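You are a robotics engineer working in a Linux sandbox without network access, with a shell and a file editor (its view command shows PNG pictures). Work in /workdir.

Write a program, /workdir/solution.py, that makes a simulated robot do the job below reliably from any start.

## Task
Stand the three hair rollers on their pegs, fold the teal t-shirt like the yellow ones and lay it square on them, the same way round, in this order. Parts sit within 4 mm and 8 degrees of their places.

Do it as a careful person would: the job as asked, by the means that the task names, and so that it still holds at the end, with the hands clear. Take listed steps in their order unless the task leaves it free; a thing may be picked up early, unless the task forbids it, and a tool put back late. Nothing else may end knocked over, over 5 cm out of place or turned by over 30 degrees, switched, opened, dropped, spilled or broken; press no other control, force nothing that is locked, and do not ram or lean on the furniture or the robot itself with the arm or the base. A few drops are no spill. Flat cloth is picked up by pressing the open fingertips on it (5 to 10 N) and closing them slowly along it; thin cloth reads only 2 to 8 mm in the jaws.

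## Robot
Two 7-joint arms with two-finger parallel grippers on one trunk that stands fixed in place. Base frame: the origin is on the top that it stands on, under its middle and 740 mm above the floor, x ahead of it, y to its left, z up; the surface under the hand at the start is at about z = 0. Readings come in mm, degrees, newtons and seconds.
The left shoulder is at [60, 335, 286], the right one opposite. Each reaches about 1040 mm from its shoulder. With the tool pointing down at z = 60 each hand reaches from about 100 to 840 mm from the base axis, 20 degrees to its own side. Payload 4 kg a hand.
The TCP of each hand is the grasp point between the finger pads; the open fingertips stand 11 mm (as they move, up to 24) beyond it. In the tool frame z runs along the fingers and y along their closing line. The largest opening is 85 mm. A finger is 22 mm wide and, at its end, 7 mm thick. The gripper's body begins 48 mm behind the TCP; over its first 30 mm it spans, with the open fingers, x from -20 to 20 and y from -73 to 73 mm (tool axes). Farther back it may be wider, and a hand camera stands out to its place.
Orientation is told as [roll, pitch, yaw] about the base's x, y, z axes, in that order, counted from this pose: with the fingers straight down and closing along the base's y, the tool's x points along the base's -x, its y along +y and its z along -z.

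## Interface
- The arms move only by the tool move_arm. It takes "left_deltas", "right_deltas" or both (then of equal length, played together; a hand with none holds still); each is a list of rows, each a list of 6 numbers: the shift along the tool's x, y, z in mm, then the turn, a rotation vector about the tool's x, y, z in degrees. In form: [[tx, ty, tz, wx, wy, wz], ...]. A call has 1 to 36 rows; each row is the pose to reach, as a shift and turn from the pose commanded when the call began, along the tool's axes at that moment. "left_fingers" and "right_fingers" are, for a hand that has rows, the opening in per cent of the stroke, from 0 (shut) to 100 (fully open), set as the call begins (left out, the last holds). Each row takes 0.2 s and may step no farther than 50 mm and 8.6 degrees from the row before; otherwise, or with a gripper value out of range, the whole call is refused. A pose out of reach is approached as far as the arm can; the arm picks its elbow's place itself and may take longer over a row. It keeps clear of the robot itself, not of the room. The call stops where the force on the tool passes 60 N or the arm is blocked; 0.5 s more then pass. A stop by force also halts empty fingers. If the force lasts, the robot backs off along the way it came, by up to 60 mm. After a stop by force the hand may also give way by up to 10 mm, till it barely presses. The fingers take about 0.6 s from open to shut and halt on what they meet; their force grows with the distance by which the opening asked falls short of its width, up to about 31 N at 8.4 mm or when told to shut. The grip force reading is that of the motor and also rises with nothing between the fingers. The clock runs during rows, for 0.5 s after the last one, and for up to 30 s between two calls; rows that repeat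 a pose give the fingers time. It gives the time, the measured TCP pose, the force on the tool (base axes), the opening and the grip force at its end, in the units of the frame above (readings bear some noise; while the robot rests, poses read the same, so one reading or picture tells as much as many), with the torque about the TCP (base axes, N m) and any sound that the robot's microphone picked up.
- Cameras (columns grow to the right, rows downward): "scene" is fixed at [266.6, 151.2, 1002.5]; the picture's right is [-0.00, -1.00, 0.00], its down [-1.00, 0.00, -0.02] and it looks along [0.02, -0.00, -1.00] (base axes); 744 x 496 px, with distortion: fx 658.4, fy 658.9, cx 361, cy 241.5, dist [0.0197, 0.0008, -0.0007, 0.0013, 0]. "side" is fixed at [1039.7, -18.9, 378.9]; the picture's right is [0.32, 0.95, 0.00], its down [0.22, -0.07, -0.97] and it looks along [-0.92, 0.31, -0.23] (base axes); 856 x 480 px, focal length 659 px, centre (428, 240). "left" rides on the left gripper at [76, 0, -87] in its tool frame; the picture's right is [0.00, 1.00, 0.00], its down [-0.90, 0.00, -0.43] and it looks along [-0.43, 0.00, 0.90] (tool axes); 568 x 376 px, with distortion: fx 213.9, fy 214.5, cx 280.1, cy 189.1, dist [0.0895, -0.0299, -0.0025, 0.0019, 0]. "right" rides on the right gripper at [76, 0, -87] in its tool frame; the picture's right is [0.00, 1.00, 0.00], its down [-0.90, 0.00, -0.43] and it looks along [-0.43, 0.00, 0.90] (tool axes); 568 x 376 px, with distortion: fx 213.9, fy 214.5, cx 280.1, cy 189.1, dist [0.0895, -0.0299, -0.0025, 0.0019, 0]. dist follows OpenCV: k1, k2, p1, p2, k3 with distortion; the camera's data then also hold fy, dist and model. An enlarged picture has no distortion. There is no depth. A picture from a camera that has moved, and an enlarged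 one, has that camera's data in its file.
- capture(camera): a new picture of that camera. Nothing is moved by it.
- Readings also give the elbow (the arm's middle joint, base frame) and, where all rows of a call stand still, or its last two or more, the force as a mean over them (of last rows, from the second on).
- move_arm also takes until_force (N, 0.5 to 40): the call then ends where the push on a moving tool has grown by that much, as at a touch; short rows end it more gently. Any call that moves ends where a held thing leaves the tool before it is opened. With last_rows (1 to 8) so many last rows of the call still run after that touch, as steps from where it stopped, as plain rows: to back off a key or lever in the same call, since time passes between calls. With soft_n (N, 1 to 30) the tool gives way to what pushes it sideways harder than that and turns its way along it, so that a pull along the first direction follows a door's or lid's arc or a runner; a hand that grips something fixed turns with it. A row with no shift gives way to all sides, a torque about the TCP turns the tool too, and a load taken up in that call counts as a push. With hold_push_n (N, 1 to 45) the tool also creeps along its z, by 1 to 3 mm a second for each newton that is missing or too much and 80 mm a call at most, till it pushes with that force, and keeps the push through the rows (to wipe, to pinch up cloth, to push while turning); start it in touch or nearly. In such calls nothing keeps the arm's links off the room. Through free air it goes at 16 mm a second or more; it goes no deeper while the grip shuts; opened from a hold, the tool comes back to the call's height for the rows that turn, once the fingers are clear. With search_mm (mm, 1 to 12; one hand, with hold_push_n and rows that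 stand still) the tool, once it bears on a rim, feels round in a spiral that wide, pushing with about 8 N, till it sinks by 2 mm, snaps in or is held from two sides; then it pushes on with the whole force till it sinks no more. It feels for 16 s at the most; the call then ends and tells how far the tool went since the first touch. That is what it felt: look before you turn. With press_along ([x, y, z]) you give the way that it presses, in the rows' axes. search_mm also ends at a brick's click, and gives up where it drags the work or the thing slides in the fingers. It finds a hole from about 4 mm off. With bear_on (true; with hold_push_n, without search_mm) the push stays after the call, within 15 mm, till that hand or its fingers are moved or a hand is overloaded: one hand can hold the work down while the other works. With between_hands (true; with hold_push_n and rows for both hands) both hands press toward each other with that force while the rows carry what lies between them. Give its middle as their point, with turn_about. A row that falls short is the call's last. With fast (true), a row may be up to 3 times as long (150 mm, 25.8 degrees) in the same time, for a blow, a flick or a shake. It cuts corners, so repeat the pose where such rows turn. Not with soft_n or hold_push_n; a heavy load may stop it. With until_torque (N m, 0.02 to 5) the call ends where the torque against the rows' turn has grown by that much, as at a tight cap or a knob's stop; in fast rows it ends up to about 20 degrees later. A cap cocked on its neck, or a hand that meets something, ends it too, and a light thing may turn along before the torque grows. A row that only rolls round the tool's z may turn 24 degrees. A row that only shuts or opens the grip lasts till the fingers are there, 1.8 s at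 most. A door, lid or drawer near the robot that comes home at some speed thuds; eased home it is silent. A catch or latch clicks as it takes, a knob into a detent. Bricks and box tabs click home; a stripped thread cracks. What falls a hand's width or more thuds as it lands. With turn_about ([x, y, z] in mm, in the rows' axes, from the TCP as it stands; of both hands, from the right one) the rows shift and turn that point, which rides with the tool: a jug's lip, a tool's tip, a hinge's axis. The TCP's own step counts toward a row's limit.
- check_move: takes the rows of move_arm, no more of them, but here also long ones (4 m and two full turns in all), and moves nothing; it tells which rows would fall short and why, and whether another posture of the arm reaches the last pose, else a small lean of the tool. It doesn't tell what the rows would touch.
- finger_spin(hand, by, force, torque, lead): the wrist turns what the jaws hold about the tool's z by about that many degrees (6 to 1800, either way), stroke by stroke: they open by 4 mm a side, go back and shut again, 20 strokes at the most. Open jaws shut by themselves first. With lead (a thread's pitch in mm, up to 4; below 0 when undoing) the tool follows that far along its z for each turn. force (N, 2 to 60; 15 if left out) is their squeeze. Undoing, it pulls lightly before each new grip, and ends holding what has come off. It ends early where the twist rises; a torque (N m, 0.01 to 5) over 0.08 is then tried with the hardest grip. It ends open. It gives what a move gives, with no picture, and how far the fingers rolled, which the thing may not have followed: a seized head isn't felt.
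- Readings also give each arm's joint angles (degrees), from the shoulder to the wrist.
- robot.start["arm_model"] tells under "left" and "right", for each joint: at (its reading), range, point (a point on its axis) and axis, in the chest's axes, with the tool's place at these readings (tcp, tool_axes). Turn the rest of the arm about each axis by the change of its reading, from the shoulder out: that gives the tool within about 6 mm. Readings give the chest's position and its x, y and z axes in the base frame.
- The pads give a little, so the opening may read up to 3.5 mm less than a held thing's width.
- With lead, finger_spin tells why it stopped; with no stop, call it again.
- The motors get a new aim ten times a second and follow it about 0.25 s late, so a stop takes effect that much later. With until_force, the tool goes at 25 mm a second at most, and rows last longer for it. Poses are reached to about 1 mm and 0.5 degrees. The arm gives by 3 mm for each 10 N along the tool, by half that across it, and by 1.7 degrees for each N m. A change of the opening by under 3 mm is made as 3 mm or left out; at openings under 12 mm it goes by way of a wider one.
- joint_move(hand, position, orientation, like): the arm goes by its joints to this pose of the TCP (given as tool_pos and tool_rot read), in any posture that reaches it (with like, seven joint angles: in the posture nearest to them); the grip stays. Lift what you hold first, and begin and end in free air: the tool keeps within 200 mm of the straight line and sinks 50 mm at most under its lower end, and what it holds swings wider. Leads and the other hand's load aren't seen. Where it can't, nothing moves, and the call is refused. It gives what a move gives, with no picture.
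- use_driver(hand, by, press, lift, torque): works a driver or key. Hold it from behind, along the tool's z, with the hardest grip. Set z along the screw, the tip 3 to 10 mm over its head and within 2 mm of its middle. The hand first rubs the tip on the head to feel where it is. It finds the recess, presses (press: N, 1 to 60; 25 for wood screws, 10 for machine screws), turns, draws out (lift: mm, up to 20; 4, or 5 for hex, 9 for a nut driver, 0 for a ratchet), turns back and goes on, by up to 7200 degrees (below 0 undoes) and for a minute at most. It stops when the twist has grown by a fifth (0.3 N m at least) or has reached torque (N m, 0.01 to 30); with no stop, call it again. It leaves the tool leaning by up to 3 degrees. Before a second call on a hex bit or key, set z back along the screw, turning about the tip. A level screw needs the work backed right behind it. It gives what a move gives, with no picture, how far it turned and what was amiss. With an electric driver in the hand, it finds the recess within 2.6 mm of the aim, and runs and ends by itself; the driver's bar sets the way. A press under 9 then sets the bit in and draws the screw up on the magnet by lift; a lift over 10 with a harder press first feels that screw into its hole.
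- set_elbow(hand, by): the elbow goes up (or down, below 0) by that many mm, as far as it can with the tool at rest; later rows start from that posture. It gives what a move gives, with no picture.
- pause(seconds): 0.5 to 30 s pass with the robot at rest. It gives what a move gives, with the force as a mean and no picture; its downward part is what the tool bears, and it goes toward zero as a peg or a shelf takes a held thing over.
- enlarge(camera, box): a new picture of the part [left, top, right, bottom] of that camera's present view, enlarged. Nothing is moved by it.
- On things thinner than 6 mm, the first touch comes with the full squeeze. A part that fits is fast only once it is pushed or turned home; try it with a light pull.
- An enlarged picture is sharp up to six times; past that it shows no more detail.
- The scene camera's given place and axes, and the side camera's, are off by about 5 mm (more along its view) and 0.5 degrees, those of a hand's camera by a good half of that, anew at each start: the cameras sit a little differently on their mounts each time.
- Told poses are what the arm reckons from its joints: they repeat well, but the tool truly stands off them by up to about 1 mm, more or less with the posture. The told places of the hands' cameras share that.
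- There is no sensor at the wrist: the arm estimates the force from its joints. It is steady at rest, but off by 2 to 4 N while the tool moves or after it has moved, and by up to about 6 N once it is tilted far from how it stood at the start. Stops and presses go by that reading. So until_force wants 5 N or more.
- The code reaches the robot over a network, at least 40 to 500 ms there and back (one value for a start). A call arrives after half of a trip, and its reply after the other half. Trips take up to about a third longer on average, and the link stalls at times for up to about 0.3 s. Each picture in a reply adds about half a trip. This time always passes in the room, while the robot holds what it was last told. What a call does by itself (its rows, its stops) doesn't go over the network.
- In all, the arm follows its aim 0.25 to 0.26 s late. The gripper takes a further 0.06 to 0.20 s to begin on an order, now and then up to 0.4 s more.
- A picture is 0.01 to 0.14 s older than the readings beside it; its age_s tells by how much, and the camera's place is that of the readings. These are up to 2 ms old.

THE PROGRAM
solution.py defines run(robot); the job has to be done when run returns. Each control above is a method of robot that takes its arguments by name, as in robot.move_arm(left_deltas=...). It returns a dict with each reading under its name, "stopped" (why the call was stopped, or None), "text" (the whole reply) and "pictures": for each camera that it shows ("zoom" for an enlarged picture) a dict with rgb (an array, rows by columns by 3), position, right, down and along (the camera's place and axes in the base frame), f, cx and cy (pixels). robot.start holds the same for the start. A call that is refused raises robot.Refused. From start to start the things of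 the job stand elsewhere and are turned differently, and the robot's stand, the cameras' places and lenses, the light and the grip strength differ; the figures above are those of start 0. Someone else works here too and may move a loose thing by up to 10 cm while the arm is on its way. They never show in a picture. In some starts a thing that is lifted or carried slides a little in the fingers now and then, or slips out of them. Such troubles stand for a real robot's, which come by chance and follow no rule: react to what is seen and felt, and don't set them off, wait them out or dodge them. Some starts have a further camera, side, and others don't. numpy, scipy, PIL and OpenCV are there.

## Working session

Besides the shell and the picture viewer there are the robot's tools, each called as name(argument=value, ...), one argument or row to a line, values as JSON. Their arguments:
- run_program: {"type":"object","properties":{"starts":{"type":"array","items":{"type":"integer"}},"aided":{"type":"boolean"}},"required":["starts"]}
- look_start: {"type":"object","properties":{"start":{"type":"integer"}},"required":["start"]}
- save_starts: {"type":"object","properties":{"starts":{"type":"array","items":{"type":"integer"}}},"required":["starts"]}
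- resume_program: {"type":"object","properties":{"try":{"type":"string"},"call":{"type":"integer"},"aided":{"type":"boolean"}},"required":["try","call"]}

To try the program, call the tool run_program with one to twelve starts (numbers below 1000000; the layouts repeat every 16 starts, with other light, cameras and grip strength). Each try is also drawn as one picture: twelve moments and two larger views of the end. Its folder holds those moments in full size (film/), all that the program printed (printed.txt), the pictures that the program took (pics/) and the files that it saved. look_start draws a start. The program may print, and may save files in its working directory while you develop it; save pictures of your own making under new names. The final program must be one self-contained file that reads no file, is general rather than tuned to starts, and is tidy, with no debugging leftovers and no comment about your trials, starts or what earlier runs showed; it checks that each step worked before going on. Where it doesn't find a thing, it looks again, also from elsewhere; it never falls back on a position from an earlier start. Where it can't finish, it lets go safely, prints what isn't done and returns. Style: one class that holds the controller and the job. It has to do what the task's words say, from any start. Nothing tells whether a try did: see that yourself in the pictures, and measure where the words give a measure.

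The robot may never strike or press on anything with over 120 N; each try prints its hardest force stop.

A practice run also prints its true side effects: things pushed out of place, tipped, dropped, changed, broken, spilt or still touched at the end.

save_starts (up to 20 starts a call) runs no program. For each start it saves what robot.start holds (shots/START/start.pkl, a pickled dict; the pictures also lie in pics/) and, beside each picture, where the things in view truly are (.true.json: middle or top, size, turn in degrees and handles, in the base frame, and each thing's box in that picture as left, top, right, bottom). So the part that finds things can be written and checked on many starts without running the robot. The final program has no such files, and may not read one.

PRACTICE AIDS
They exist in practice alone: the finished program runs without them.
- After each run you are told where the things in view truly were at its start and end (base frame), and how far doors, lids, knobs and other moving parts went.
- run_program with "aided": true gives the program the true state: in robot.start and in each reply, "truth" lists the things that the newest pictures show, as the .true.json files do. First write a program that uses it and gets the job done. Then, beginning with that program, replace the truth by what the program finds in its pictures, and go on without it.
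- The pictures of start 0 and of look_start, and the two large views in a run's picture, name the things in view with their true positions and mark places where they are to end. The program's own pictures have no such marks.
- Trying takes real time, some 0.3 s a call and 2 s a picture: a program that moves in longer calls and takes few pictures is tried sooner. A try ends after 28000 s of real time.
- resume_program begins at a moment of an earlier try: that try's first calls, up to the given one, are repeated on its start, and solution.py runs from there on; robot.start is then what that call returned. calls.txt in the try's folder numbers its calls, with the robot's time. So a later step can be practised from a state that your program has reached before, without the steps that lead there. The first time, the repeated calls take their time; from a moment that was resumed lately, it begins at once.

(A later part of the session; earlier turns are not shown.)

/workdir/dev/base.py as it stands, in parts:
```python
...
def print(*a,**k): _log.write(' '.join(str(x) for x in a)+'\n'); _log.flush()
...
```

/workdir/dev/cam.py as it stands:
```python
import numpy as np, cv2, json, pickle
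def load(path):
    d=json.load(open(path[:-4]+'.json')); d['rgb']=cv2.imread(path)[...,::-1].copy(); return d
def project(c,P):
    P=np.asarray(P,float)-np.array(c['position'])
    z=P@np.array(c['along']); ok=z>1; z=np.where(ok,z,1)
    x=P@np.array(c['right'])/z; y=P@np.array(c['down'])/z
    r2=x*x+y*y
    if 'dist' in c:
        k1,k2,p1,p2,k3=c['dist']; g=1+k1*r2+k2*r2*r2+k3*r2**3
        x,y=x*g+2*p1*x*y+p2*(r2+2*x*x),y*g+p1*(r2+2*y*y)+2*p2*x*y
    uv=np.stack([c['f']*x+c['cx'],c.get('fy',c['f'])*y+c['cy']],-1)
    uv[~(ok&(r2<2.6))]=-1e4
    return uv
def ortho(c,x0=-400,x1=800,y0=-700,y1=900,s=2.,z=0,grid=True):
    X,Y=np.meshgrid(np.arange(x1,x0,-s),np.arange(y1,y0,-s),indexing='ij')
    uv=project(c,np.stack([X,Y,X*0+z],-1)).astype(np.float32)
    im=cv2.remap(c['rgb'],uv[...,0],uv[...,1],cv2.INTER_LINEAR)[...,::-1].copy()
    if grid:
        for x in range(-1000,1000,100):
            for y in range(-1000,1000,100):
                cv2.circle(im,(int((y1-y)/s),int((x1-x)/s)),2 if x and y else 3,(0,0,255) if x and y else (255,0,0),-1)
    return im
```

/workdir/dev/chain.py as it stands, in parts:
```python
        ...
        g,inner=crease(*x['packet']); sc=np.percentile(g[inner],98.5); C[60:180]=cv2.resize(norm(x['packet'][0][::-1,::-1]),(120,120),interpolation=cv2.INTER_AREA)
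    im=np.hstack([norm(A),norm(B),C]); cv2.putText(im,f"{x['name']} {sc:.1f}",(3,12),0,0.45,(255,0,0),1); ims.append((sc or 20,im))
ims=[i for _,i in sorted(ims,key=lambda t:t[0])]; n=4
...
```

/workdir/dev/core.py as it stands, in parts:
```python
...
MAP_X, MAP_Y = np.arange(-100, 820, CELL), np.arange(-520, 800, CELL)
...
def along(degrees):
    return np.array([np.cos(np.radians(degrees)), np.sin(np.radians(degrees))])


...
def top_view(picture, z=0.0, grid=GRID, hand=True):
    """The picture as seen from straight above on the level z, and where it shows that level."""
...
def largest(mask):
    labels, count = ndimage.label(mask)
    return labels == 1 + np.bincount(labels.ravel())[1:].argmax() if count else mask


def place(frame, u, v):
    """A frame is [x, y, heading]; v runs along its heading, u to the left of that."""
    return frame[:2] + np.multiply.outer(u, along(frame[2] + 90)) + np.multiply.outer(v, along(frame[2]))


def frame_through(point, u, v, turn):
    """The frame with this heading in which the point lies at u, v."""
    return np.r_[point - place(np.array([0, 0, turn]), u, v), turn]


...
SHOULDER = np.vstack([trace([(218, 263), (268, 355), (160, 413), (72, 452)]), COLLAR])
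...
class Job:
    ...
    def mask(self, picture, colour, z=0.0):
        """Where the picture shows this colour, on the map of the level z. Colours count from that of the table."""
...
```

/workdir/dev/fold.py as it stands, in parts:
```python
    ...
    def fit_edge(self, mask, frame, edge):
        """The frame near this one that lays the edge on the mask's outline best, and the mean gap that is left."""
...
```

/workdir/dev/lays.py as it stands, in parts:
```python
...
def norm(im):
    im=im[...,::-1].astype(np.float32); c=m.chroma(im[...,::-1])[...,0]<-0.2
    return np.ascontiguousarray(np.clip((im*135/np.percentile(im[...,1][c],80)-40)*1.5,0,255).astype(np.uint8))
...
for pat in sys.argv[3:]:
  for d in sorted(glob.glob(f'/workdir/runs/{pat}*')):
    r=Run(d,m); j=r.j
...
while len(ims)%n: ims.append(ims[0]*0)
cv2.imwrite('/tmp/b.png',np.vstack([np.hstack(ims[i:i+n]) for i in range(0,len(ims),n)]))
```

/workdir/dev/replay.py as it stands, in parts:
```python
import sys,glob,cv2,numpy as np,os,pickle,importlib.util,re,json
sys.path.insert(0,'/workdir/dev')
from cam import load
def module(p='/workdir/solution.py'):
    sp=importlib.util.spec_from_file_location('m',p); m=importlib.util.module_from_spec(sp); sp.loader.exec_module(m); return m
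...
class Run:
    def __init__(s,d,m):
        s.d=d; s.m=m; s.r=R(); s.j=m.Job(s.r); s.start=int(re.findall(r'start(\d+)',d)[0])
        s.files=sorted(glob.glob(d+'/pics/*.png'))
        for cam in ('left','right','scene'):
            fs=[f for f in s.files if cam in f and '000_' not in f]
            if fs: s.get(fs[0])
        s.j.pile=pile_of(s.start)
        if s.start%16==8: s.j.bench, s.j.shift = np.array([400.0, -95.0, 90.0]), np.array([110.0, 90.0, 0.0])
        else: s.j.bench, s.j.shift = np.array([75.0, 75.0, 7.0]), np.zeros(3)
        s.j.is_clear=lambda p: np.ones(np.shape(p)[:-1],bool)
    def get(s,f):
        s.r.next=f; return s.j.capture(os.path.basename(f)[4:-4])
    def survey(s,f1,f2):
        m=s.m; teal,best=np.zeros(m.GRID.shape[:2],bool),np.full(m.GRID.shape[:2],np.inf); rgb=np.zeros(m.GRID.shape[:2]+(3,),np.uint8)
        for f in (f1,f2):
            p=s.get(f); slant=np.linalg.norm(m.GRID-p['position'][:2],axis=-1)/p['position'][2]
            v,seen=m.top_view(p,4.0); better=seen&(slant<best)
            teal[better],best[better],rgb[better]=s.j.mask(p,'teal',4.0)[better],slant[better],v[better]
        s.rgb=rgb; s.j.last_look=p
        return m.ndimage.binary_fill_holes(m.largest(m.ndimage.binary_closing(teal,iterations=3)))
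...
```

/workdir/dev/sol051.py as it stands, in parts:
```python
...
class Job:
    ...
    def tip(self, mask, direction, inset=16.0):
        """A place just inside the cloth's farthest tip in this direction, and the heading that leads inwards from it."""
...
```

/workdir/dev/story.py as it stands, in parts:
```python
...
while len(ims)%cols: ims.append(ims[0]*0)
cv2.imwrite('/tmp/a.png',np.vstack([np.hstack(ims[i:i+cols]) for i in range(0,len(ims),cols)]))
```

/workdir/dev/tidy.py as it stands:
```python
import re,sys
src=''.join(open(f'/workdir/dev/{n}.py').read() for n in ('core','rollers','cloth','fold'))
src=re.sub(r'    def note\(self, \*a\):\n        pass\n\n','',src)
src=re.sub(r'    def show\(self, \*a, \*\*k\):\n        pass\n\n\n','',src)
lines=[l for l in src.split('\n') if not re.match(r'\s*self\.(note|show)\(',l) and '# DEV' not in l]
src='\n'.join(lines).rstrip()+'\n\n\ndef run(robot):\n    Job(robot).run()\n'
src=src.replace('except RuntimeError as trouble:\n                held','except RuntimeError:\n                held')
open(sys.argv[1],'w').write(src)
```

```bash
cd /workdir; python3 dev/tidy.py /workdir/solution.py; for s in 3 10 13 19 26 29 35 42 45 51 58 61; do echo "== $s $(grep -h VARIANT runs/052_start$s/log.txt)"; grep -h "^strip\|^STRIP\|^LOST\|^final\|^TRUE\|hardest\|reach" runs/052_start$s/log.txt | cut -c1-230 | sed 's/strip \[[^]]*\]/strip/'; done
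```

```text
== 3 VARIANT 0
#10 set_ n=0 t=21.5 dt=2.3 real=1 L 494,369,165 F0,1,2 w85.1 E252,286 J15,28,29,102,-16,55,-140  left hand out of reach, approached as far as the arm can: row 1
LOST the shirt is not in view
LOST the shirt is not in view
strip 183.61 463.88 crooked 6.03 off 6.5 front 4.65 skew 7.11 creased 2.65
STRIP True
final [[-107.5, -115.6], [98.7, 119.2]] [[-101.6, -111.9], [97.6, 116.4]] 8.44 5.94 5.55 0.0 creased 1.75
TRUE True
== 10 VARIANT 0
#8 set_ n=0 t=16.2 dt=1.8 real=1 L 360,355,165 F-0,-0,0 w85.1 E138,417 J-44,17,-48,124,17,46,-44  left hand out of reach, approached as far as the arm can: row 1
#11 set_ n=0 t=21.6 dt=2.4 real=2 L 497,367,165 F-1,-0,-1 w85.1 E249,311 J8,27,18,101,-10,54,-145  left hand out of reach, approached as far as the arm can: row 1
LOST the shirt slipped out
== 13 VARIANT 0
#10 set_ n=0 t=22.1 dt=2.1 real=1 L 488,369,165 F-1,1,-1 w85.1 E249,277 J18,27,33,103,-18,54,-138  left hand out of reach, approached as far as the arm can: row 1
#25 set_ n=0 t=46.3 dt=1.3 real=1 L 520,454,165 F0,0,0 w46.7 E289,316 J5,33,31,94,-19,59,-137  left hand out of reach, approached as far as the arm can: row 1
LOST the shirt slipped out
LOST the shirt slipped out
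strip 180.59 465.66 crooked 5.04 off 16.0 front 5.06 skew 11.35 creased 3.7
STRIP False
strip 185.34 472.91 crooked 8.5 off 3.5 front 4.43 skew 2.72 creased 2.34
STRIP True
final [[-101.6, -113.6], [102.5, 118.9]] [[-99.5, -107.3], [95.9, 115.6]] 11.69 6.68 5.29 0.0 creased 1.7
TRUE True
#244 set_ n=0 t=512.7 dt=2.4 real=1 L 369,385,267 F0,0,0 w43.5 E123,271 J50,11,72,110,-11,71,-142  left hand out of reach, approached as far as the arm can: row 1
== 19 VARIANT 1
#4 set_ n=0 t=14.1 dt=1.7 real=1 L 369,413,270 F-0,-1,-0 w85.3 E125,273 J48,11,75,109,-11,70,-141  left hand out of reach, approached as far as the arm can: row 1
#7 set_ n=0 t=18.4 dt=1.8 real=1 L 492,368,166 F-2,0,-1 w85.3 E252,280 J16,28,31,102,-17,55,-138  left hand out of reach, approached as far as the arm can: row 1
#12 set_ n=0 t=27.0 dt=2.1 real=1 L 493,370,166 F-0,0,-0 w85.3 E250,293 J13,27,26,102,-14,54,-141  left hand out of reach, approached as far as the arm can: row 1
strip 175.17 468.17 crooked 8.07 off 6.5 front 3.19 skew 0.54 creased 1.96
STRIP True
strip 183.57 465.09 crooked 6.68 off 1.0 front 3.43 skew 2.63 creased 1.84
STRIP True
final [[-102.3, -121.2], [100.0, 120.7]] [[-99.5, -114.6], [95.6, 118.9]] 10.36 6.57 5.66 0.0 creased 2.13
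TRUE True
#242 set_ n=0 t=478.3 dt=2.7 real=2 L 373,411,267 F-1,-0,0 w44.1 E123,280 J45,10,70,110,-10,69,-143  left hand out of reach, approached as far as the arm can: row 1
== 26 VARIANT 1
#9 set_ n=0 t=12.5 dt=2.2 real=1 L 491,374,165 F2,1,0 w85.1 E249,299 J11,27,24,102,-13,54,-142  left hand out of reach, approached as far as the arm can: row 1
strip 179.57 453.66 crooked 7.74 off 5.0 front 5.29 skew 8.6 creased 3.01
STRIP True
strip 184.63 457.68 crooked 9.82 off 5.0 front 5.74 skew 7.03 creased 6.29
STRIP False
== 29 VARIANT 1
#4 set_ n=0 t=14.1 dt=2.0 real=1 L 370,373,270 F1,2,0 w85.3 E108,298 J42,7,57,109,-6,70,-148  left hand out of reach, approached as far as the arm can: row 1
#7 set_ n=0 t=17.8 dt=1.6 real=1 L 489,370,165 F1,2,0 w85.3 E248,294 J13,27,26,102,-14,54,-141  left hand out of reach, approached as far as the arm can: row 1
#12 set_ n=0 t=26.0 dt=2.2 real=1 L 493,371,165 F3,-0,1 w85.3 E252,286 J15,28,29,102,-16,55,-139  left hand out of reach, approached as far as the arm can: row 1
#27 set_ n=0 t=46.4 dt=1.2 real=1 L 511,456,165 F0,1,0 w46.4 E276,336 J0,31,24,95,-14,57,-142  left hand out of reach, approached as far as the arm can: row 1
strip 173.98 463.58 crooked 7.84 off 1.0 front 3.55 skew 4.95 creased 2.1
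STRIP True
strip 175.52 463.14 crooked 6.53 off 1.0 front 3.49 skew 5.33 creased 2.29
STRIP True
strip 186.07 463.91 crooked 7.39 off 7.5 front 2.94 skew 0.05 creased 2.36
STRIP True
strip 190.27 463.66 crooked 12.06 off 4.5 front 4.16 skew 3.06 creased 6.62
STRIP False
strip 191.29 463.46 crooked 11.21 off 7.0 front 1.49 skew 3.41 creased 6.3
STRIP False
== 35 VARIANT 2
#8 set_ n=0 t=16.2 dt=1.4 real=1 L 358,355,165 F1,-2,-0 w85.1 E136,390 J-34,14,-35,124,11,45,-37  left hand out of reach, approached as far as the arm can: row 1
#11 set_ n=0 t=21.6 dt=2.2 real=2 L 495,366,165 F-1,-1,-1 w85.1 E249,303 J10,27,21,102,-12,54,-144  left hand out of reach, approached as far as the arm can: row 1
strip 182.5 455.58 crooked 6.25 off 4.0 front 3.85 skew 0.54 creased 2.45
STRIP True
strip 181.93 465.85 crooked 6.4 off 6.0 front 3.79 skew 1.09 creased 2.95
STRIP True
strip 182.98 468.52 crooked 7.58 off 4.5 front 3.37 skew 5.92 creased 4.03
STRIP True
final [[-109.6, -122.7], [119.3, 116.4]] [[-104.2, -114.2], [110.1, 115.3]] 16.91 9.22 4.76 0.0 creased 1.76
TRUE True
#278 set_ n=0 t=526.7 dt=3.3 real=2 L 372,410,271 F-0,-2,-1 w44.6 E111,311 J28,7,48,108,-5,69,-149  left hand out of reach, approached as far as the arm can: row 1
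== 42 VARIANT 2
#8 set_ n=0 t=16.5 dt=1.3 real=1 L 356,357,165 F2,1,1 w85.2 E135,412 J-44,16,-46,124,16,46,-43  left hand out of reach, approached as far as the arm can: row 1
#11 set_ n=0 t=22.1 dt=2.3 real=1 L 494,370,165 F1,-1,1 w85.2 E249,298 J12,27,24,102,-13,54,-143  left hand out of reach, approached as far as the arm can: row 1
strip 176.52 463.16 crooked 7.15 off 0.5 front 2.42 skew 8.67 creased 3.19
STRIP True
strip 182.24 467.78 crooked 6.01 off 6.5 front 2.29 skew 1.17 creased 4.82
STRIP False
strip 191.94 467.26 crooked 12.23 off 11.5 front 3.44 skew 11.39 creased 3.28
STRIP True
strip 204.79 468.36 crooked 19.3 off 6.5 front 4.72 skew 3.26 creased 4.07
STRIP False
== 45 VARIANT 2
#6 set_ n=0 t=12.3 dt=1.2 real=1 L 490,365,165 F0,0,-0 w85.2 E247,289 J14,27,27,103,-15,54,-140  left hand out of reach, approached as far as the arm can: row 1
#11 set_ n=0 t=20.4 dt=2.4 real=1 L 489,365,165 F-0,0,-2 w85.2 E244,304 J10,26,21,103,-11,53,-144  left hand out of reach, approached as far as the arm can: row 1
strip 176.54 466.94 crooked 6.36 off 2.5 front 3.82 skew 8.74 creased 2.38
STRIP True
strip 180.72 473.29 crooked 7.03 off 3.5 front 3.55 skew 3.91 creased 2.23
STRIP True
strip 192.84 471.58 crooked 11.32 off 11.0 front 3.31 skew 0.03 creased 7.13
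STRIP False
strip 191.29 463.55 crooked 10.29 off 6.0 front 3.98 skew 6.3 creased 7.81
STRIP False
== 51 VARIANT 3
#9 set_ n=0 t=12.1 dt=2.3 real=1 L 496,372,165 F2,1,0 w85.2 E253,294 J12,27,25,101,-14,54,-142  left hand out of reach, approached as far as the arm can: row 1
strip 173.59 463.95 crooked 5.81 off 2.5 front 3.99 skew 5.68 creased 2.11
STRIP True
strip 178.92 463.59 crooked 4.11 off 0.5 front 3.72 skew 3.24 creased 1.85
STRIP True
strip 180.92 466.56 crooked 6.0 off 7.0 front 3.48 skew 11.63 creased 2.46
STRIP True
final [[-102.1, -118.0], [105.8, 122.6]] [[-98.3, -111.9], [100.8, 121.0]] 7.67 6.06 5.26 0.0 creased 1.62
TRUE True
#271 set_ n=0 t=492.6 dt=2.3 real=1 L 372,411,270 F0,1,-0 w43.5 E129,268 J48,12,75,109,-12,70,-140  left hand out of reach, approached as far as the arm can: row 1
== 58 VARIANT 3
#8 set_ n=0 t=19.1 dt=2.5 real=1 L 360,357,165 F1,2,2 w85.3 E137,386 J-32,14,-32,124,10,45,-36  left hand out of reach, approached as far as the arm can: row 1
#11 set_ n=0 t=24.9 dt=2.2 real=1 L 497,370,165 F2,1,2 w85.3 E255,282 J16,28,30,101,-17,55,-139  left hand out of reach, approached as far as the arm can: row 1
#26 set_ n=0 t=50.0 dt=1.4 real=2 L 520,454,166 F2,0,1 w45.9 E286,322 J4,32,29,94,-17,58,-139  left hand out of reach, approached as far as the arm can: row 1
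#141 move n=5 t=301.9 dt=3.6 real=3 L 219,-22,208 F2,1,1 w44.5 E159,236 J46,19,-26,105,10,58,-49 R 248,-161,251 F-0,0,-1 w40.5 E88,-296 J58,6,18,113,-2,74,-66 stopped in row 3 (left hand): the arm was blocked (arm near the other a
LOST the hands did not get to the shirt
#149 move n=5 t=315.4 dt=3.6 real=3 L 219,-28,199 F1,8,-2 w43.9 E166,234 J44,20,-28,106,11,56,-49 R 236,-143,237 F1,-7,3 w39.4 E85,-303 J55,5,12,116,-3,68,-72  left hand out of reach, approached as far as the arm can: row 3 (row 3
LOST the hands did not get to the shirt
#151 move n=2 t=321.1 dt=2.7 real=2 L 223,-26,292 F5,14,-2 w85.3 E77,243 J83,12,23,97,-7,71,-32 R 247,-134,328 F-3,-14,3 w85.3 E67,-330 J55,0,12,103,-2,84,-73  right hand out of reach, approached as far as the arm can: row 1 (row 
#157 move n=5 t=331.2 dt=5.5 real=6 L 218,-32,198 F-2,14,0 w43.9 E-5,144 J112,27,63,108,-27,60,-8 R 241,-154,242 F3,-13,-0 w39.4 E92,-295 J54,6,13,114,-2,72,-69  left hand out of reach, approached as far as the arm can: row 3 (row
LOST the hands did not get to the shirt
#166 move n=5 t=348.4 dt=3.5 real=2 L 219,-32,195 F-2,11,-2 w44.5 E-28,121 J115,32,73,109,-35,64,1 R 238,-147,238 F3,-11,1 w40.5 E83,-299 J62,5,20,116,-4,69,-69  left hand out of reach, approached as far as the arm can: row 3 (row
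LOST the hands did not get to the shirt
#175 move n=5 t=368.3 dt=3.4 real=3 L 222,-16,216 F2,1,1 w44.5 E215,259 J27,24,-52,104,21,63,-63 R 260,-172,264 F-0,0,-1 w40.5 E85,-299 J60,5,23,112,-1,76,-60 stopped in row 3 (left hand): the arm was blocked (arm near the other a
LOST the hands did not get to the shirt
#183 move n=5 t=382.1 dt=6.0 real=4 L 224,-48,190 F2,17,8 w44.5 E107,208 J71,18,7,109,-5,48,-29 R 238,-153,237 F-1,-19,-5 w40.1 E84,-307 J54,4,13,117,-4,68,-68  left hand out of reach, approached as far as the arm can: row 3 (row 
LOST the hands did not get to the shirt
#185 move n=2 t=385.1 dt=0.9 real=1 L 230,-44,281 F2,3,2 w85.3 E80,245 J80,12,22,100,-9,64,-27 R 248,-146,328 F-0,-3,1 w85.3 E65,-332 J54,0,13,103,-2,85,-70 stopped in row 1 (left hand): the arm was blocked (hand on the other arm)
#191 move n=5 t=393.5 dt=3.6 real=2 L 218,-27,198 F-2,9,-2 w44.5 E87,201 J81,18,19,108,-7,55,-30 R 236,-143,237 F3,-8,3 w40.1 E79,-298 J68,5,27,117,-5,68,-69  left hand out of reach, approached as far as the arm can: row 3 (row 3:
LOST the hands did not get to the shirt
#193 move n=2 t=398.0 dt=1.5 real=1 L 222,-27,292 F4,19,-1 w85.3 E40,221 J105,14,52,98,-14,72,-23 R 246,-135,327 F-2,-18,3 w84.3 E67,-328 J69,0,26,103,-2,85,-72  right hand out of reach, approached as far as the arm can: row 1 (ro
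#199 move n=5 t=406.2 dt=3.5 real=3 L 217,-20,207 F-4,10,-4 w43.9 E31,172 J103,22,48,106,-15,61,-21 R 243,-149,245 F6,-10,5 w40.5 E85,-286 J68,6,27,114,-3,72,-67  left hand out of reach, approached as far as the arm can: row 3 (ro
LOST the hands did not get to the shirt
#208 move n=5 t=433.5 dt=6.8 real=5 L 224,-49,188 F3,19,8 w43.9 E67,183 J90,20,32,109,-17,50,-17 R 241,-159,242 F1,-18,-8 w39.4 E79,-294 J71,5,31,116,-2,71,-66  left hand out of reach, approached as far as the arm can: row 3 (row 
LOST the hands did not get to the shirt
#210 move n=2 t=438.2 dt=1.6 real=1 L 230,-42,277 F10,33,3 w85.3 E13,192 J113,19,68,101,-25,69,-10 R 252,-148,334 F-9,-32,-0 w82.3 E77,-301 J71,4,31,100,-2,91,-67  left hand out of reach, approached as far as the arm can: row 1 (r
#211 move n=14 t=440.0 dt=1.8 real=1 L 234,-29,282 F6,22,-1 w85.3 E-8,169 J116,24,78,100,-28,75,-3  left hand out of reach, approached as far as the arm can: row 1 (row 1: the arm would meet the other arm; short by 21.0 mm and 1.0
#217 move n=5 t=448.3 dt=3.6 real=3 L 217,-21,203 F-1,16,-3 w44.5 E-22,128 J115,30,69,106,-28,66,-8 R 248,-150,249 F4,-16,3 w39.4 E80,-276 J76,7,37,113,-4,74,-64  left hand out of reach, approached as far as the arm can: row 3 (ro
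LOST the hands did not get to the shirt
#220 move n=14 t=453.5 dt=1.3 real=1 L 227,-13,303 F2,14,3 w85.3 E-41,141 J121,30,91,97,-32,85,-0  left hand out of reach, approached as far as the arm can: row 1 (row 1: the arm would meet the other arm; short by 21.0 mm and 1.0 
#226 move n=5 t=462.1 dt=3.8 real=3 L 217,-24,200 F-2,11,-5 w44.5 E-44,106 J117,35,77,107,-35,69,1 R 244,-150,246 F5,-12,4 w39.4 E78,-286 J76,6,36,114,-4,72,-65  left hand out of reach, approached as far as the arm can: row 3 (row
LOST the hands did not get to the shirt
#235 move n=5 t=488.1 dt=6.9 real=4 L 220,-40,192 F1,15,5 w44.9 E69,194 J89,18,30,110,-13,50,-22 R 239,-152,239 F2,-15,-6 w40.8 E77,-290 J75,5,35,116,-3,70,-67  left hand out of reach, approached as far as the arm can: row 3 (row 
LOST the hands did not get to the shirt
#244 move n=5 t=505.4 dt=3.7 real=3 L 219,-24,202 F-1,8,-1 w44.5 E-4,145 J112,27,65,108,-27,62,-8 R 236,-143,237 F1,-7,3 w40.5 E79,-294 J71,5,30,117,-4,68,-70  left hand out of reach, approached as far as the arm can: row 3 (row 3
LOST the hands did not get to the shirt
#246 move n=2 t=508.8 dt=1.5 real=1 L 222,-24,293 F6,17,-3 w85.3 E7,196 J116,19,70,98,-21,75,-15 R 246,-134,328 F-2,-14,4 w85.3 E68,-324 J72,1,29,103,-2,85,-73  right hand out of reach, approached as far as the arm can: row 1 (row
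#253 move n=5 t=530.2 dt=6.7 real=4 L 219,-26,202 F1,1,2 w44.5 E64,186 J91,20,33,106,-12,58,-26 R 247,-157,249 F-1,-1,-0 w40.5 E87,-274 J70,8,30,112,-2,75,-66 stopped in row 3 (left hand): the force on the tool passed its limit at
LOST the hands did not get to the shirt
#254 move n=4 t=532.2 dt=2.0 real=2 L 222,-22,294 F6,11,-1 w60.5 E65,236 J91,12,34,97,-8,73,-31 R 261,-143,339 F-2,-9,1 w59.8 E79,-296 J70,5,29,98,-1,91,-67  stops so far: 7, the hardest at 60 N
#255 move n=2 t=533.5 dt=1.3 real=1 L 224,-24,297 F7,12,6 w85.3 E65,242 J91,12,34,97,-8,72,-31 R 259,-143,336 F-7,-10,-6 w84.3 E81,-292 J69,5,29,98,-2,91,-66  stops so far: 7, the hardest at 60 N
#256 move n=5 t=536.4 dt=2.9 real=2 L 410,130,399 F0,0,2 w85.3 E115,233 J64,15,48,77,-11,94,-18 R 360,-300,380 F0,0,-1 w85.3 E102,-325 J14,6,9,88,-0,97,-5  stops so far: 7, the hardest at 60 N
#258 move n=5 t=539.0 dt=2.6 real=2 L 214,80,290 F2,0,-0 w85.3 E64,283 J93,6,39,105,-3,78,-53 R 360,-300,380 F0,0,-1 w85.3 E102,-325 J14,6,9,88,-0,97,-5  stops so far: 7, the hardest at 60 N
#261 move n=5 t=542.7 dt=3.7 real=3 L 219,-26,208 F1,1,1 w43.9 E67,193 J90,18,31,106,-11,58,-28 R 248,-157,250 F1,-1,-1 w40.5 E85,-295 J62,6,22,114,-2,73,-66 stopped in row 3 (left hand): the arm was blocked (arm near the other ar
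LOST the hands did not get to the shirt
#262 move n=4 t=544.8 dt=2.1 real=1 L 220,-25,300 F5,3,2 w59.8 E66,236 J90,12,31,95,-7,74,-32 R 261,-147,341 F-2,-2,-2 w59.8 E76,-314 J61,3,20,99,-1,90,-67  stops so far: 8, the hardest at 60 N
#263 move n=2 t=546.0 dt=1.2 real=2 L 223,-25,302 F7,7,3 w85.3 E67,239 J90,12,31,95,-7,74,-32 R 261,-148,340 F-5,-6,-4 w84.7 E84,-300 J61,5,21,97,-1,92,-66  stops so far: 8, the hardest at 60 N
#264 move n=5 t=548.2 dt=2.2 real=3 L 410,130,400 F1,0,1 w85.3 E115,236 J63,14,46,77,-10,94,-19 R 362,-300,381 F0,-1,-2 w85.3 E103,-332 J4,6,-2,88,0,96,-6  stops so far: 8, the hardest at 60 N
#266 move n=5 t=550.8 dt=2.6 real=2 L 216,80,290 F2,0,2 w85.3 E69,284 J86,6,32,105,-2,78,-54 R 362,-300,381 F0,-1,-1 w85.3 E102,-332 J4,6,-2,88,0,96,-6  stops so far: 8, the hardest at 60 N
#269 move n=5 t=554.4 dt=3.6 real=2 L 220,-23,208 F2,0,1 w43.9 E72,197 J88,18,29,106,-10,58,-29 R 251,-160,252 F2,0,-1 w40.5 E87,-298 J58,5,18,113,-1,73,-65 stopped in row 3 (left hand): the arm was blocked (arm near the other arm
LOST the hands did not get to the shirt
#270 move n=4 t=556.4 dt=2.0 real=1 L 221,-23,300 F2,0,2 w59.8 E69,237 J88,12,28,95,-6,74,-33  stops so far: 9, the hardest at 60 N
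#271 move n=2 t=557.7 dt=1.3 real=1 L 221,-23,300 F2,0,2 w85.3 E69,236 J88,12,28,95,-6,75,-33 R 252,-159,253 F-1,0,-1 w85.3 E89,-294 J58,6,18,113,-1,74,-65  stops so far: 9, the hardest at 60 N
#272 move n=5 t=559.8 dt=2.1 real=1 L 410,130,401 F2,2,1 w85.3 E117,238 J62,14,44,76,-10,94,-19 R 361,-300,381 F-1,-0,-1 w85.3 E104,-341 J-6,6,-14,87,1,96,-7  stops so far: 9, the hardest at 60 N
#274 move n=5 t=562.4 dt=2.6 real=1 L 215,80,291 F3,2,1 w85.3 E71,284 J85,6,30,105,-2,79,-55 R 361,-300,381 F-0,-0,-2 w85.3 E103,-340 J-6,6,-14,87,1,96,-7  stops so far: 9, the hardest at 60 N
#277 move n=5 t=565.9 dt=3.5 real=2 L 220,-19,213 F2,-0,3 w44.5 E73,202 J87,17,28,106,-9,59,-30 R 253,-163,256 F2,1,-1 w40.5 E89,-301 J53,5,14,112,-1,74,-64 stopped in row 3 (left hand): the arm was blocked (arm near the other arm
LOST the hands did not get to the shirt
#278 move n=4 t=567.8 dt=1.9 real=1 L 221,-22,303 F1,2,2 w60.5 E71,236 J87,12,28,94,-6,76,-34  stops so far: 10, the hardest at 60 N
#279 move n=2 t=569.5 dt=1.7 real=1 L 221,-21,303 F2,2,2 w85.3 E71,235 J87,13,28,94,-6,76,-34 R 254,-164,256 F1,0,-1 w85.3 E89,-301 J53,5,13,112,-1,74,-64  stops so far: 10, the hardest at 60 N
#280 move n=5 t=571.6 dt=2.1 real=2 L 410,129,400 F2,1,2 w85.3 E118,237 J62,14,43,76,-9,94,-20 R 361,-300,381 F-0,1,-2 w85.3 E104,-346 J-13,7,-22,87,2,96,-8  stops so far: 10, the hardest at 60 N
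#282 move n=5 t=574.3 dt=2.7 real=2 L 214,80,290 F0,-0,1 w85.3 E71,281 J84,6,29,104,-2,79,-55 R 361,-300,381 F-0,1,-2 w85.3 E104,-346 J-13,7,-22,87,2,96,-8  stops so far: 10, the hardest at 60 N
#285 move n=5 t=577.8 dt=3.5 real=2 L 218,-16,213 F2,2,3 w44.5 E74,202 J86,17,27,106,-9,60,-32 R 258,-169,261 F-0,-0,-2 w39.4 E91,-307 J44,5,6,112,0,75,-63 stopped in row 3 (left hand): the arm was blocked (arm near the other arm)
LOST the hands did not get to the shirt
#286 move n=4 t=579.8 dt=2.0 real=1 L 219,-18,306 F1,1,1 w60.5 E71,239 J87,12,27,94,-5,76,-36  stops so far: 11, the hardest at 60 N
#287 move n=2 t=581.0 dt=1.2 real=1 L 219,-18,305 F2,1,2 w85.3 E71,247 J87,11,27,95,-5,75,-36 R 258,-170,262 F-0,-0,-1 w85.3 E94,-304 J44,6,6,111,-0,76,-62  stops so far: 11, the hardest at 60 N
#288 move n=5 t=583.1 dt=2.1 real=1 L 410,131,401 F1,1,0 w85.3 E117,243 J61,14,42,76,-9,93,-19 R 360,-301,381 F-0,0,-0 w85.3 E104,-350 J-18,7,-26,87,2,96,-8  stops so far: 11, the hardest at 60 N
#290 move n=5 t=585.7 dt=2.6 real=1 L 216,80,290 F2,0,1 w85.3 E72,288 J83,6,28,105,-2,78,-55 R 360,-301,381 F-1,1,-0 w85.3 E104,-350 J-18,7,-26,87,2,96,-9  stops so far: 11, the hardest at 60 N
#293 move n=5 t=589.3 dt=3.6 real=2 L 220,-23,209 F1,1,1 w44.5 E76,201 J85,18,26,106,-9,58,-30 R 249,-159,252 F-1,-1,-0 w40.5 E93,-306 J44,6,2,113,-0,73,-68 stopped in row 3 (left hand): the arm was blocked (arm near the other arm
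LOST the hands did not get to the shirt
#294 move n=4 t=591.5 dt=2.2 real=2 L 219,-24,302 F2,1,1 w60.5 E72,239 J86,12,25,95,-5,74,-34  stops so far: 12, the hardest at 60 N
#295 move n=2 t=593.3 dt=1.8 real=1 L 219,-24,301 F2,1,2 w85.3 E72,239 J86,12,25,95,-5,75,-34 R 250,-159,252 F-1,-1,-1 w85.3 E96,-302 J44,6,2,112,0,74,-68  stops so far: 12, the hardest at 60 N
#296 move n=5 t=595.4 dt=2.1 real=1 L 410,130,401 F3,1,1 w85.3 E119,243 J60,14,41,76,-9,94,-20 R 361,-300,381 F-0,0,-0 w85.3 E106,-354 J-21,7,-31,87,3,97,-10  stops so far: 12, the hardest at 60 N
#298 move n=5 t=598.1 dt=2.7 real=2 L 215,80,291 F3,0,1 w85.3 E72,287 J82,6,26,105,-2,78,-54 R 361,-300,381 F-0,0,0 w85.3 E106,-354 J-21,8,-31,87,4,97,-10  stops so far: 12, the hardest at 60 N
#301 move n=5 t=601.7 dt=3.6 real=2 L 220,-27,207 F1,1,2 w44.5 E81,198 J84,18,23,106,-8,58,-30 R 248,-155,249 F-2,0,-1 w39.4 E96,-306 J41,6,-2,113,-0,72,-70 stopped in row 3 (left hand): the arm was blocked (arm near the other arm
LOST the hands did not get to the shirt
== 61 VARIANT 3
#10 set_ n=0 t=21.9 dt=2.3 real=2 L 494,364,165 F-2,-1,-0 w85.3 E252,282 J16,28,30,102,-16,55,-139  left hand out of reach, approached as far as the arm can: row 1
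#25 set_ n=0 t=45.3 dt=1.3 real=1 L 515,456,164 F-0,1,-0 w46.2 E285,324 J3,32,29,94,-18,58,-138  left hand out of reach, approached as far as the arm can: row 1
strip 183.53 459.94 crooked 4.26 off 2.0 front 2.96 skew 3.97 creased 2.51
STRIP True
strip 184.38 459.35 crooked 7.05 off 1.0 front 3.71 skew 8.46 creased 2.57
STRIP True
strip 181.74 469.46 crooked 7.03 off 3.5 front 3.16 skew 2.72 creased 2.74
STRIP True
final [[-102.9, -118.8], [96.9, 119.5]] [[-99.6, -112.4], [95.1, 117.5]] 12.26 6.39 5.06 0.0 creased 1.74
TRUE True
#254 set_ n=0 t=483.4 dt=2.3 real=2 L 370,385,268 F0,-1,1 w44.5 E115,280 J49,9,70,110,-9,70,-143  left hand out of reach, approached as far as the arm can: row 1
```

```bash
cd /workdir; cat > dev/vs.py <<'E'
import sys,glob,cv2,numpy as np,pickle,re,os
# vs.py RUN starts cols scale [first] : dev views, one row-run for each start
run=sys.argv[1]; cols=int(sys.argv[3]); sc=float(sys.argv[4]); lo=int(sys.argv[5]) if len(sys.argv)>5 else 0; mx=int(sys.argv[6]) if len(sys.argv)>6 else 99
ims=[]
for s in sys.argv[2].split(','):
    k=0
    for f in sorted(glob.glob(f'/workdir/runs/{run}_start{s}/v[0-9]*.pkl')):
        d=pickle.load(open(f,'rb'))
        if d['mask'] is None or d['mask'].sum()*4<lo or k>=mx: continue
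        k+=1
        im=d['rgb'][::-1,::-1,::-1]; im=im[105:385,225:500] if int(s)%16!=8 else im[20:300,130:405]
        g=np.percentile(d['rgb'][...,1][d['mask']],80) if d['mask'].any() else 100
        im=np.clip((im*(135/g)-40)*1.5,0,255).astype(np.uint8)
        im=cv2.resize(im,None,fx=sc,fy=sc,interpolation=cv2.INTER_AREA)
        cv2.putText(im,f"{s} #{d['call']}",(3,12),0,0.42,(255,0,0),1); ims.append(im)
    while len(ims)%cols: ims.append(ims[0]*0)
cv2.imwrite('/tmp/a.png',np.vstack([np.hstack(ims[i:i+cols]) for i in range(0,len(ims),cols)]))
E
python3 dev/vs.py 052 10,58,19,29,26,45,42,51,61 12 0.58 72000 12
```

```text
(no output)
```

View /tmp/a.png

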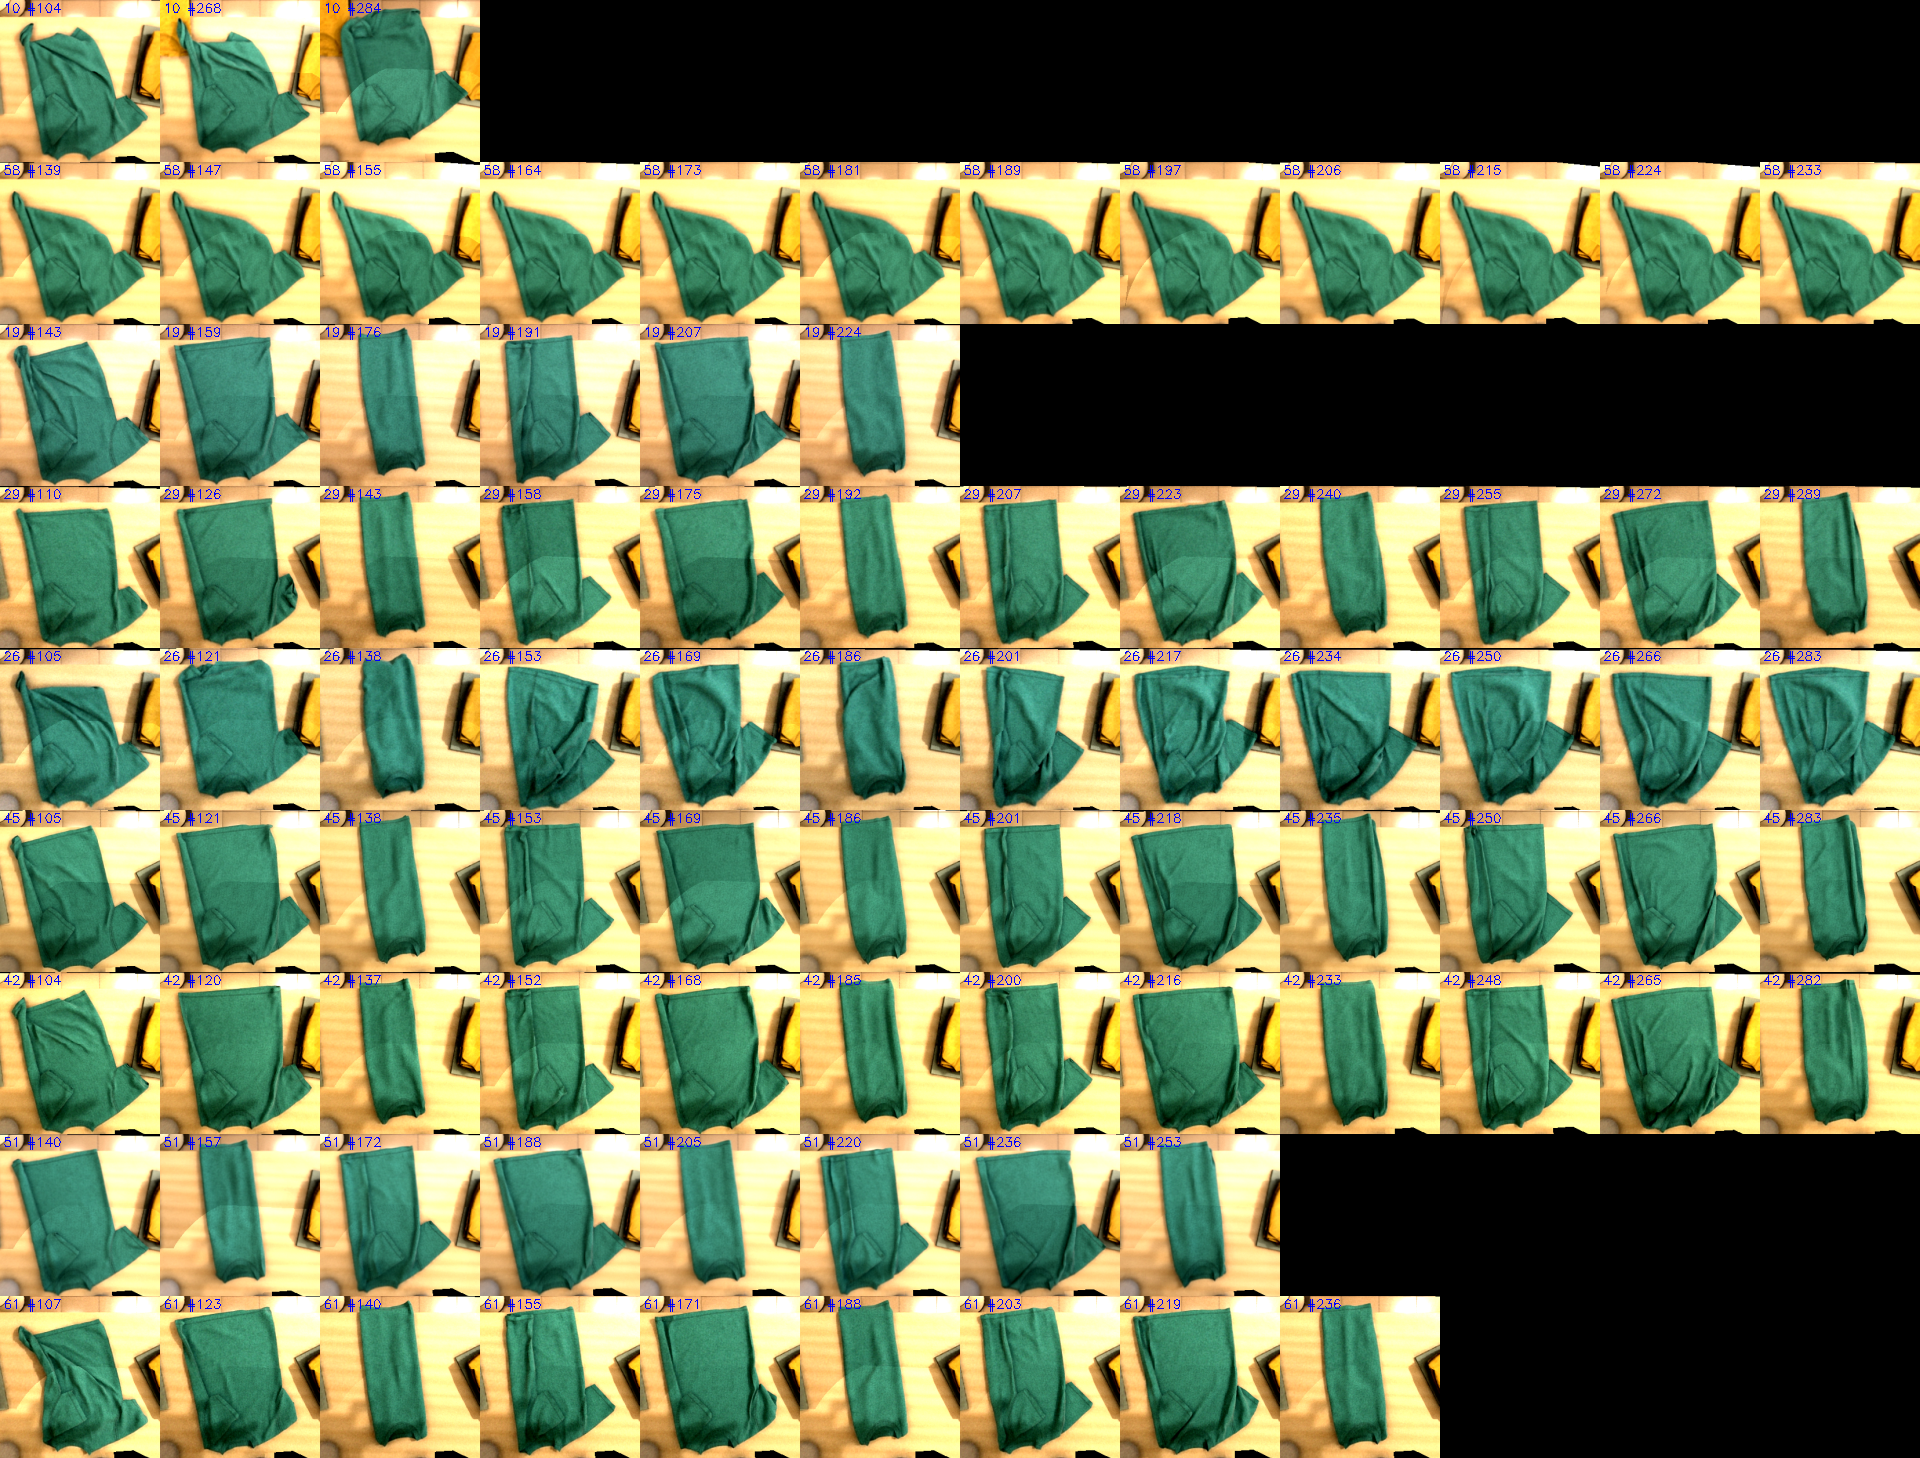

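```bash
cd /workdir; grep -n "LOST" -B4 runs/052_start10/log.txt | cut -c1-200; grep -A0 "^#26[3-8]\|^#28[0-4]" runs/052_start10/log.txt | cut -c1-170; grep -h "LOST" -B2 runs/052_start13/log.txt runs/052_start3/log.txt | cut -c1-180; ls runs/052_start10/pics | grep png | tail -12 | tr '\n' ' '
```

```text
135-#108 move n=3 t=188.7 dt=1.2 real=12 L 467,56,29 F1,0,4 w7.7 E331,201 J26,46,-12,96,14,39,-58 R 122,-18,27 F0,-0,4 w4.8 E164,-115 J66,35,-17,130,31,19,-98 
136-#109 move n=4 t=190.3 dt=1.6 real=15 L 466,56,199 F-0,-1,-0 w4.0 E261,249 J24,31,-17,86,10,64,-55 R 123,-18,199 F0,-0,-1 w4.5 E124,-270 J48,12,-36,117,9,53,-76 
137-#110 move n=6 t=192.8 dt=2.5 real=20 L 562,33,429 F0,-2,1 w4.0 E275,237 J25,34,-16,38,10,98,-42 R 212,-8,429 F0,-1,-2 w4.5 E108,-300 J38,8,-31,77,4,97,-62 
138-#111 move n=10 t=195.6 dt=2.8 real=22 L 585,37,430 F1,-1,0 w0.0 E280,242 J23,34,-16,38,10,95,-40 R 189,-10,429 F0,-1,-1 w4.5 E106,-299 J41,8,-32,77,4,99,-66 stopped in row 10 (left hand): the held
139:LOST the shirt slipped out
#263 move n=4 t=538.6 dt=3.9 real=17 L 504,276,126 F1,0,0 w40.8 E267,234 J26,32,29,103,-20,50,4 R 118,164,123 F1,-1,-1 w40.3 E199,-136 J56,35,-33,105,20,34,-91 
#264 move n=2 t=540.2 dt=1.6 real=1 L 503,276,251 F-1,1,0 w84.8 E208,254 J29,23,32,92,-13,69,-2 R 119,164,251 F-0,-0,0 w85.1 E149,-176 J62,25,-27,89,8,60,-82 
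#265 move n=7 t=542.6 dt=2.4 real=1 L 410,131,400 F-1,-0,-1 w84.8 E123,261 J51,12,28,76,-6,92,-24 R 359,-300,380 F1,1,-1 w85.1 E102,-330 J7,6,2,88,-0,97,-5 
#266 capture left
#267 move n=5 t=544.6 dt=2.0 real=1 L 216,81,289 F1,-1,-1 w84.8 E80,292 J70,6,14,105,-1,78,-56 R 359,-300,380 F1,1,-1 w85.1 E102,-330 J7,6,1,88,-0,97,-5 
#268 capture left
--
#280 move n=2 t=571.1 dt=1.6 real=1 L 483,268,250 F-0,-1,0 w85.1 E190,279 J24,19,21,95,-7,66,-8 R 144,170,250 F2,-1,1 w85.1 E155,-167 J62,27,-23,85,6,63,-77 
#281 move n=7 t=573.5 dt=2.4 real=1 L 410,130,398 F-1,-1,-1 w85.1 E129,278 J40,12,14,77,-2,91,-28 R 360,-300,380 F0,-1,1 w85.1 E102,-329 J9,6,4,88,-0,96,-4 
#282 capture left
#283 move n=5 t=575.5 dt=2.0 real=1 L 218,79,285 F0,-1,0 w85.1 E88,295 J58,6,-0,105,1,77,-59 R 360,-300,380 F0,-1,1 w85.1 E102,-329 J9,6,4,88,-0,96,-5 
#284 capture left
#102 move n=10 t=205.0 dt=2.8 real=25 L 479,332,471 F-1,0,-2 w2.9 E149,335 J0,12,1,63,-1,100,-89 R 480,-33,470 F-1,-1,-1 w3.5 E249,-285 J16,28,-44,46,23,102,-18 
#103 move n=36 t=212.8 dt=7.8 real=70 L 480,420,471 F-1,-1,-1 w0.0 E151,353 J-11,13,2,62,-0,100,-78 R 479,-120,471 F1,0,-1 w3.5 E219,-332 J2,23,-46,54,19,102,-10 stopped in row 36 
LOST the shirt slipped out
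--
#112 move n=4 t=233.5 dt=2.0 real=22 R 420,30,401 F-1,-1,-2 w70.7 E259,-232 J28,32,-38,51,20,102,-37 
#113 move n=10 t=236.6 dt=3.1 real=16 L 464,-60,696 F-0,1,-2 w0.0 E78,321 J42,3,-2,59,0,59,-129 R 360,-300,380 F1,1,0 w85.1 E103,-351 J-18,7,-27,87,2,96,-9 
LOST the shirt slipped out
--
#137 move n=16 t=284.4 dt=4.9 real=42 L 430,253,341 F-0,0,1 w85.1 E136,351 J-11,11,-28,89,6,81,-18 R 155,-13,309 F1,-1,-0 w6.5 E169,-306 J18,16,-70,99,15,78,-17 
#138 capture left
LOST the shirt is not in view
--
#153 move n=16 t=322.7 dt=4.7 real=30 L 430,253,340 F-1,2,2 w85.1 E135,345 J-7,11,-23,89,4,81,-16 R 156,-13,309 F1,-0,1 w4.6 E155,-306 J19,14,-66,99,13,78,-14 
#154 capture left
LOST the shirt is not in view
280_left.png 286_scene.png 291_right.png 300_side.png 305_left.png 307_left.png 308_zoom.png 317_side.png 322_left.png 324_left.png 325_zoom.png 334_side.png 
```

```bash
cd /workdir; cat > dev/draws.py <<'E'
import sys; sys.path.insert(0,'/workdir/dev')
from replay import *
m=module(); out=[]
for pat in sys.argv[1:]:
  for d in sorted(glob.glob(f'/workdir/runs/{pat}*')):
    r=None
    for f in sorted(glob.glob(d+'/pics/*right.png')):
        P=np.array(json.load(open(f[:-4]+'.json'))['position']); s=int(re.findall(r'start(\d+)',d)[0]); sh=np.array([110,90.,0])*(s%16==8)
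        if np.linalg.norm((P-[516,70,467]-.8*sh)[1:])>45 or abs(P[0]-516-.8*sh[0])>70: continue
        r=r or Run(d,m); j=r.j; p=r.get(f); mask=m.ndimage.binary_fill_holes(m.largest(j.mask(p,'teal',4.0)))
        if mask.sum()<3000: continue
        end,_=j.tip(mask,m.along(0),0)
        fr,gap=j.fit_edge(mask,m.frame_through(end,268,355,-42),m.SHOULDER[:-4]); _,mg=j.fit_edge(mask,m.frame_through(end,-268,355,42),m.SHOULDER[:-4]*[-1,1])
        out.append(dict(name=f"{d.split('/')[-1][1:3]}/{s}/{os.path.basename(f)[:3]}",mask=mask,rgb=m.top_view(p,4.0)[0],end=end-sh[:2],fr=fr,gap=gap,mg=mg,shift=sh))
pickle.dump(out,open('/tmp/draws.pkl','wb')); print(len(out)); ims=[]
for x in sorted(out,key=lambda x:x['gap']):
    im=np.ascontiguousarray(x['rgb'][...,::-1]); px=lambda p:(int((p[1]-m.MAP_Y[0])/2),int((p[0]-m.MAP_X[0])/2))
    cv2.polylines(im,[np.array([px(p) for p in m.place(x['fr'],*m.SHOULDER[:-4].T)])],False,(0,0,255),1)
    a,b=(x['shift'][:2]/2).astype(int); im=np.ascontiguousarray(im[::-1,::-1][125-a:335-a,225-b:505-b])
    im=cv2.resize(im,None,fx=.68,fy=.68,interpolation=cv2.INTER_AREA)
    ok=x['gap']<min(7,x['mg']-2.5) and x['end'][0]>405
    cv2.putText(im,f"{x['name']}",(2,10),0,0.4,(255,0,0),1); cv2.putText(im,f"{x['gap']:.1f} {x['mg']:.1f} x{x['end'][0]:.0f} h{x['fr'][2]:.0f}",(2,138),0,0.42,(0,255,0) if ok else (255,255,255),1); ims.append(im)
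n=10
while len(ims)%n: ims.append(ims[0]*0)
cv2.imwrite('/tmp/b.png',np.vstack([np.hstack(ims[i:i+n]) for i in range(0,len(ims),n)]))
E
python3 dev/draws.py 051 052
```

```text
67
```

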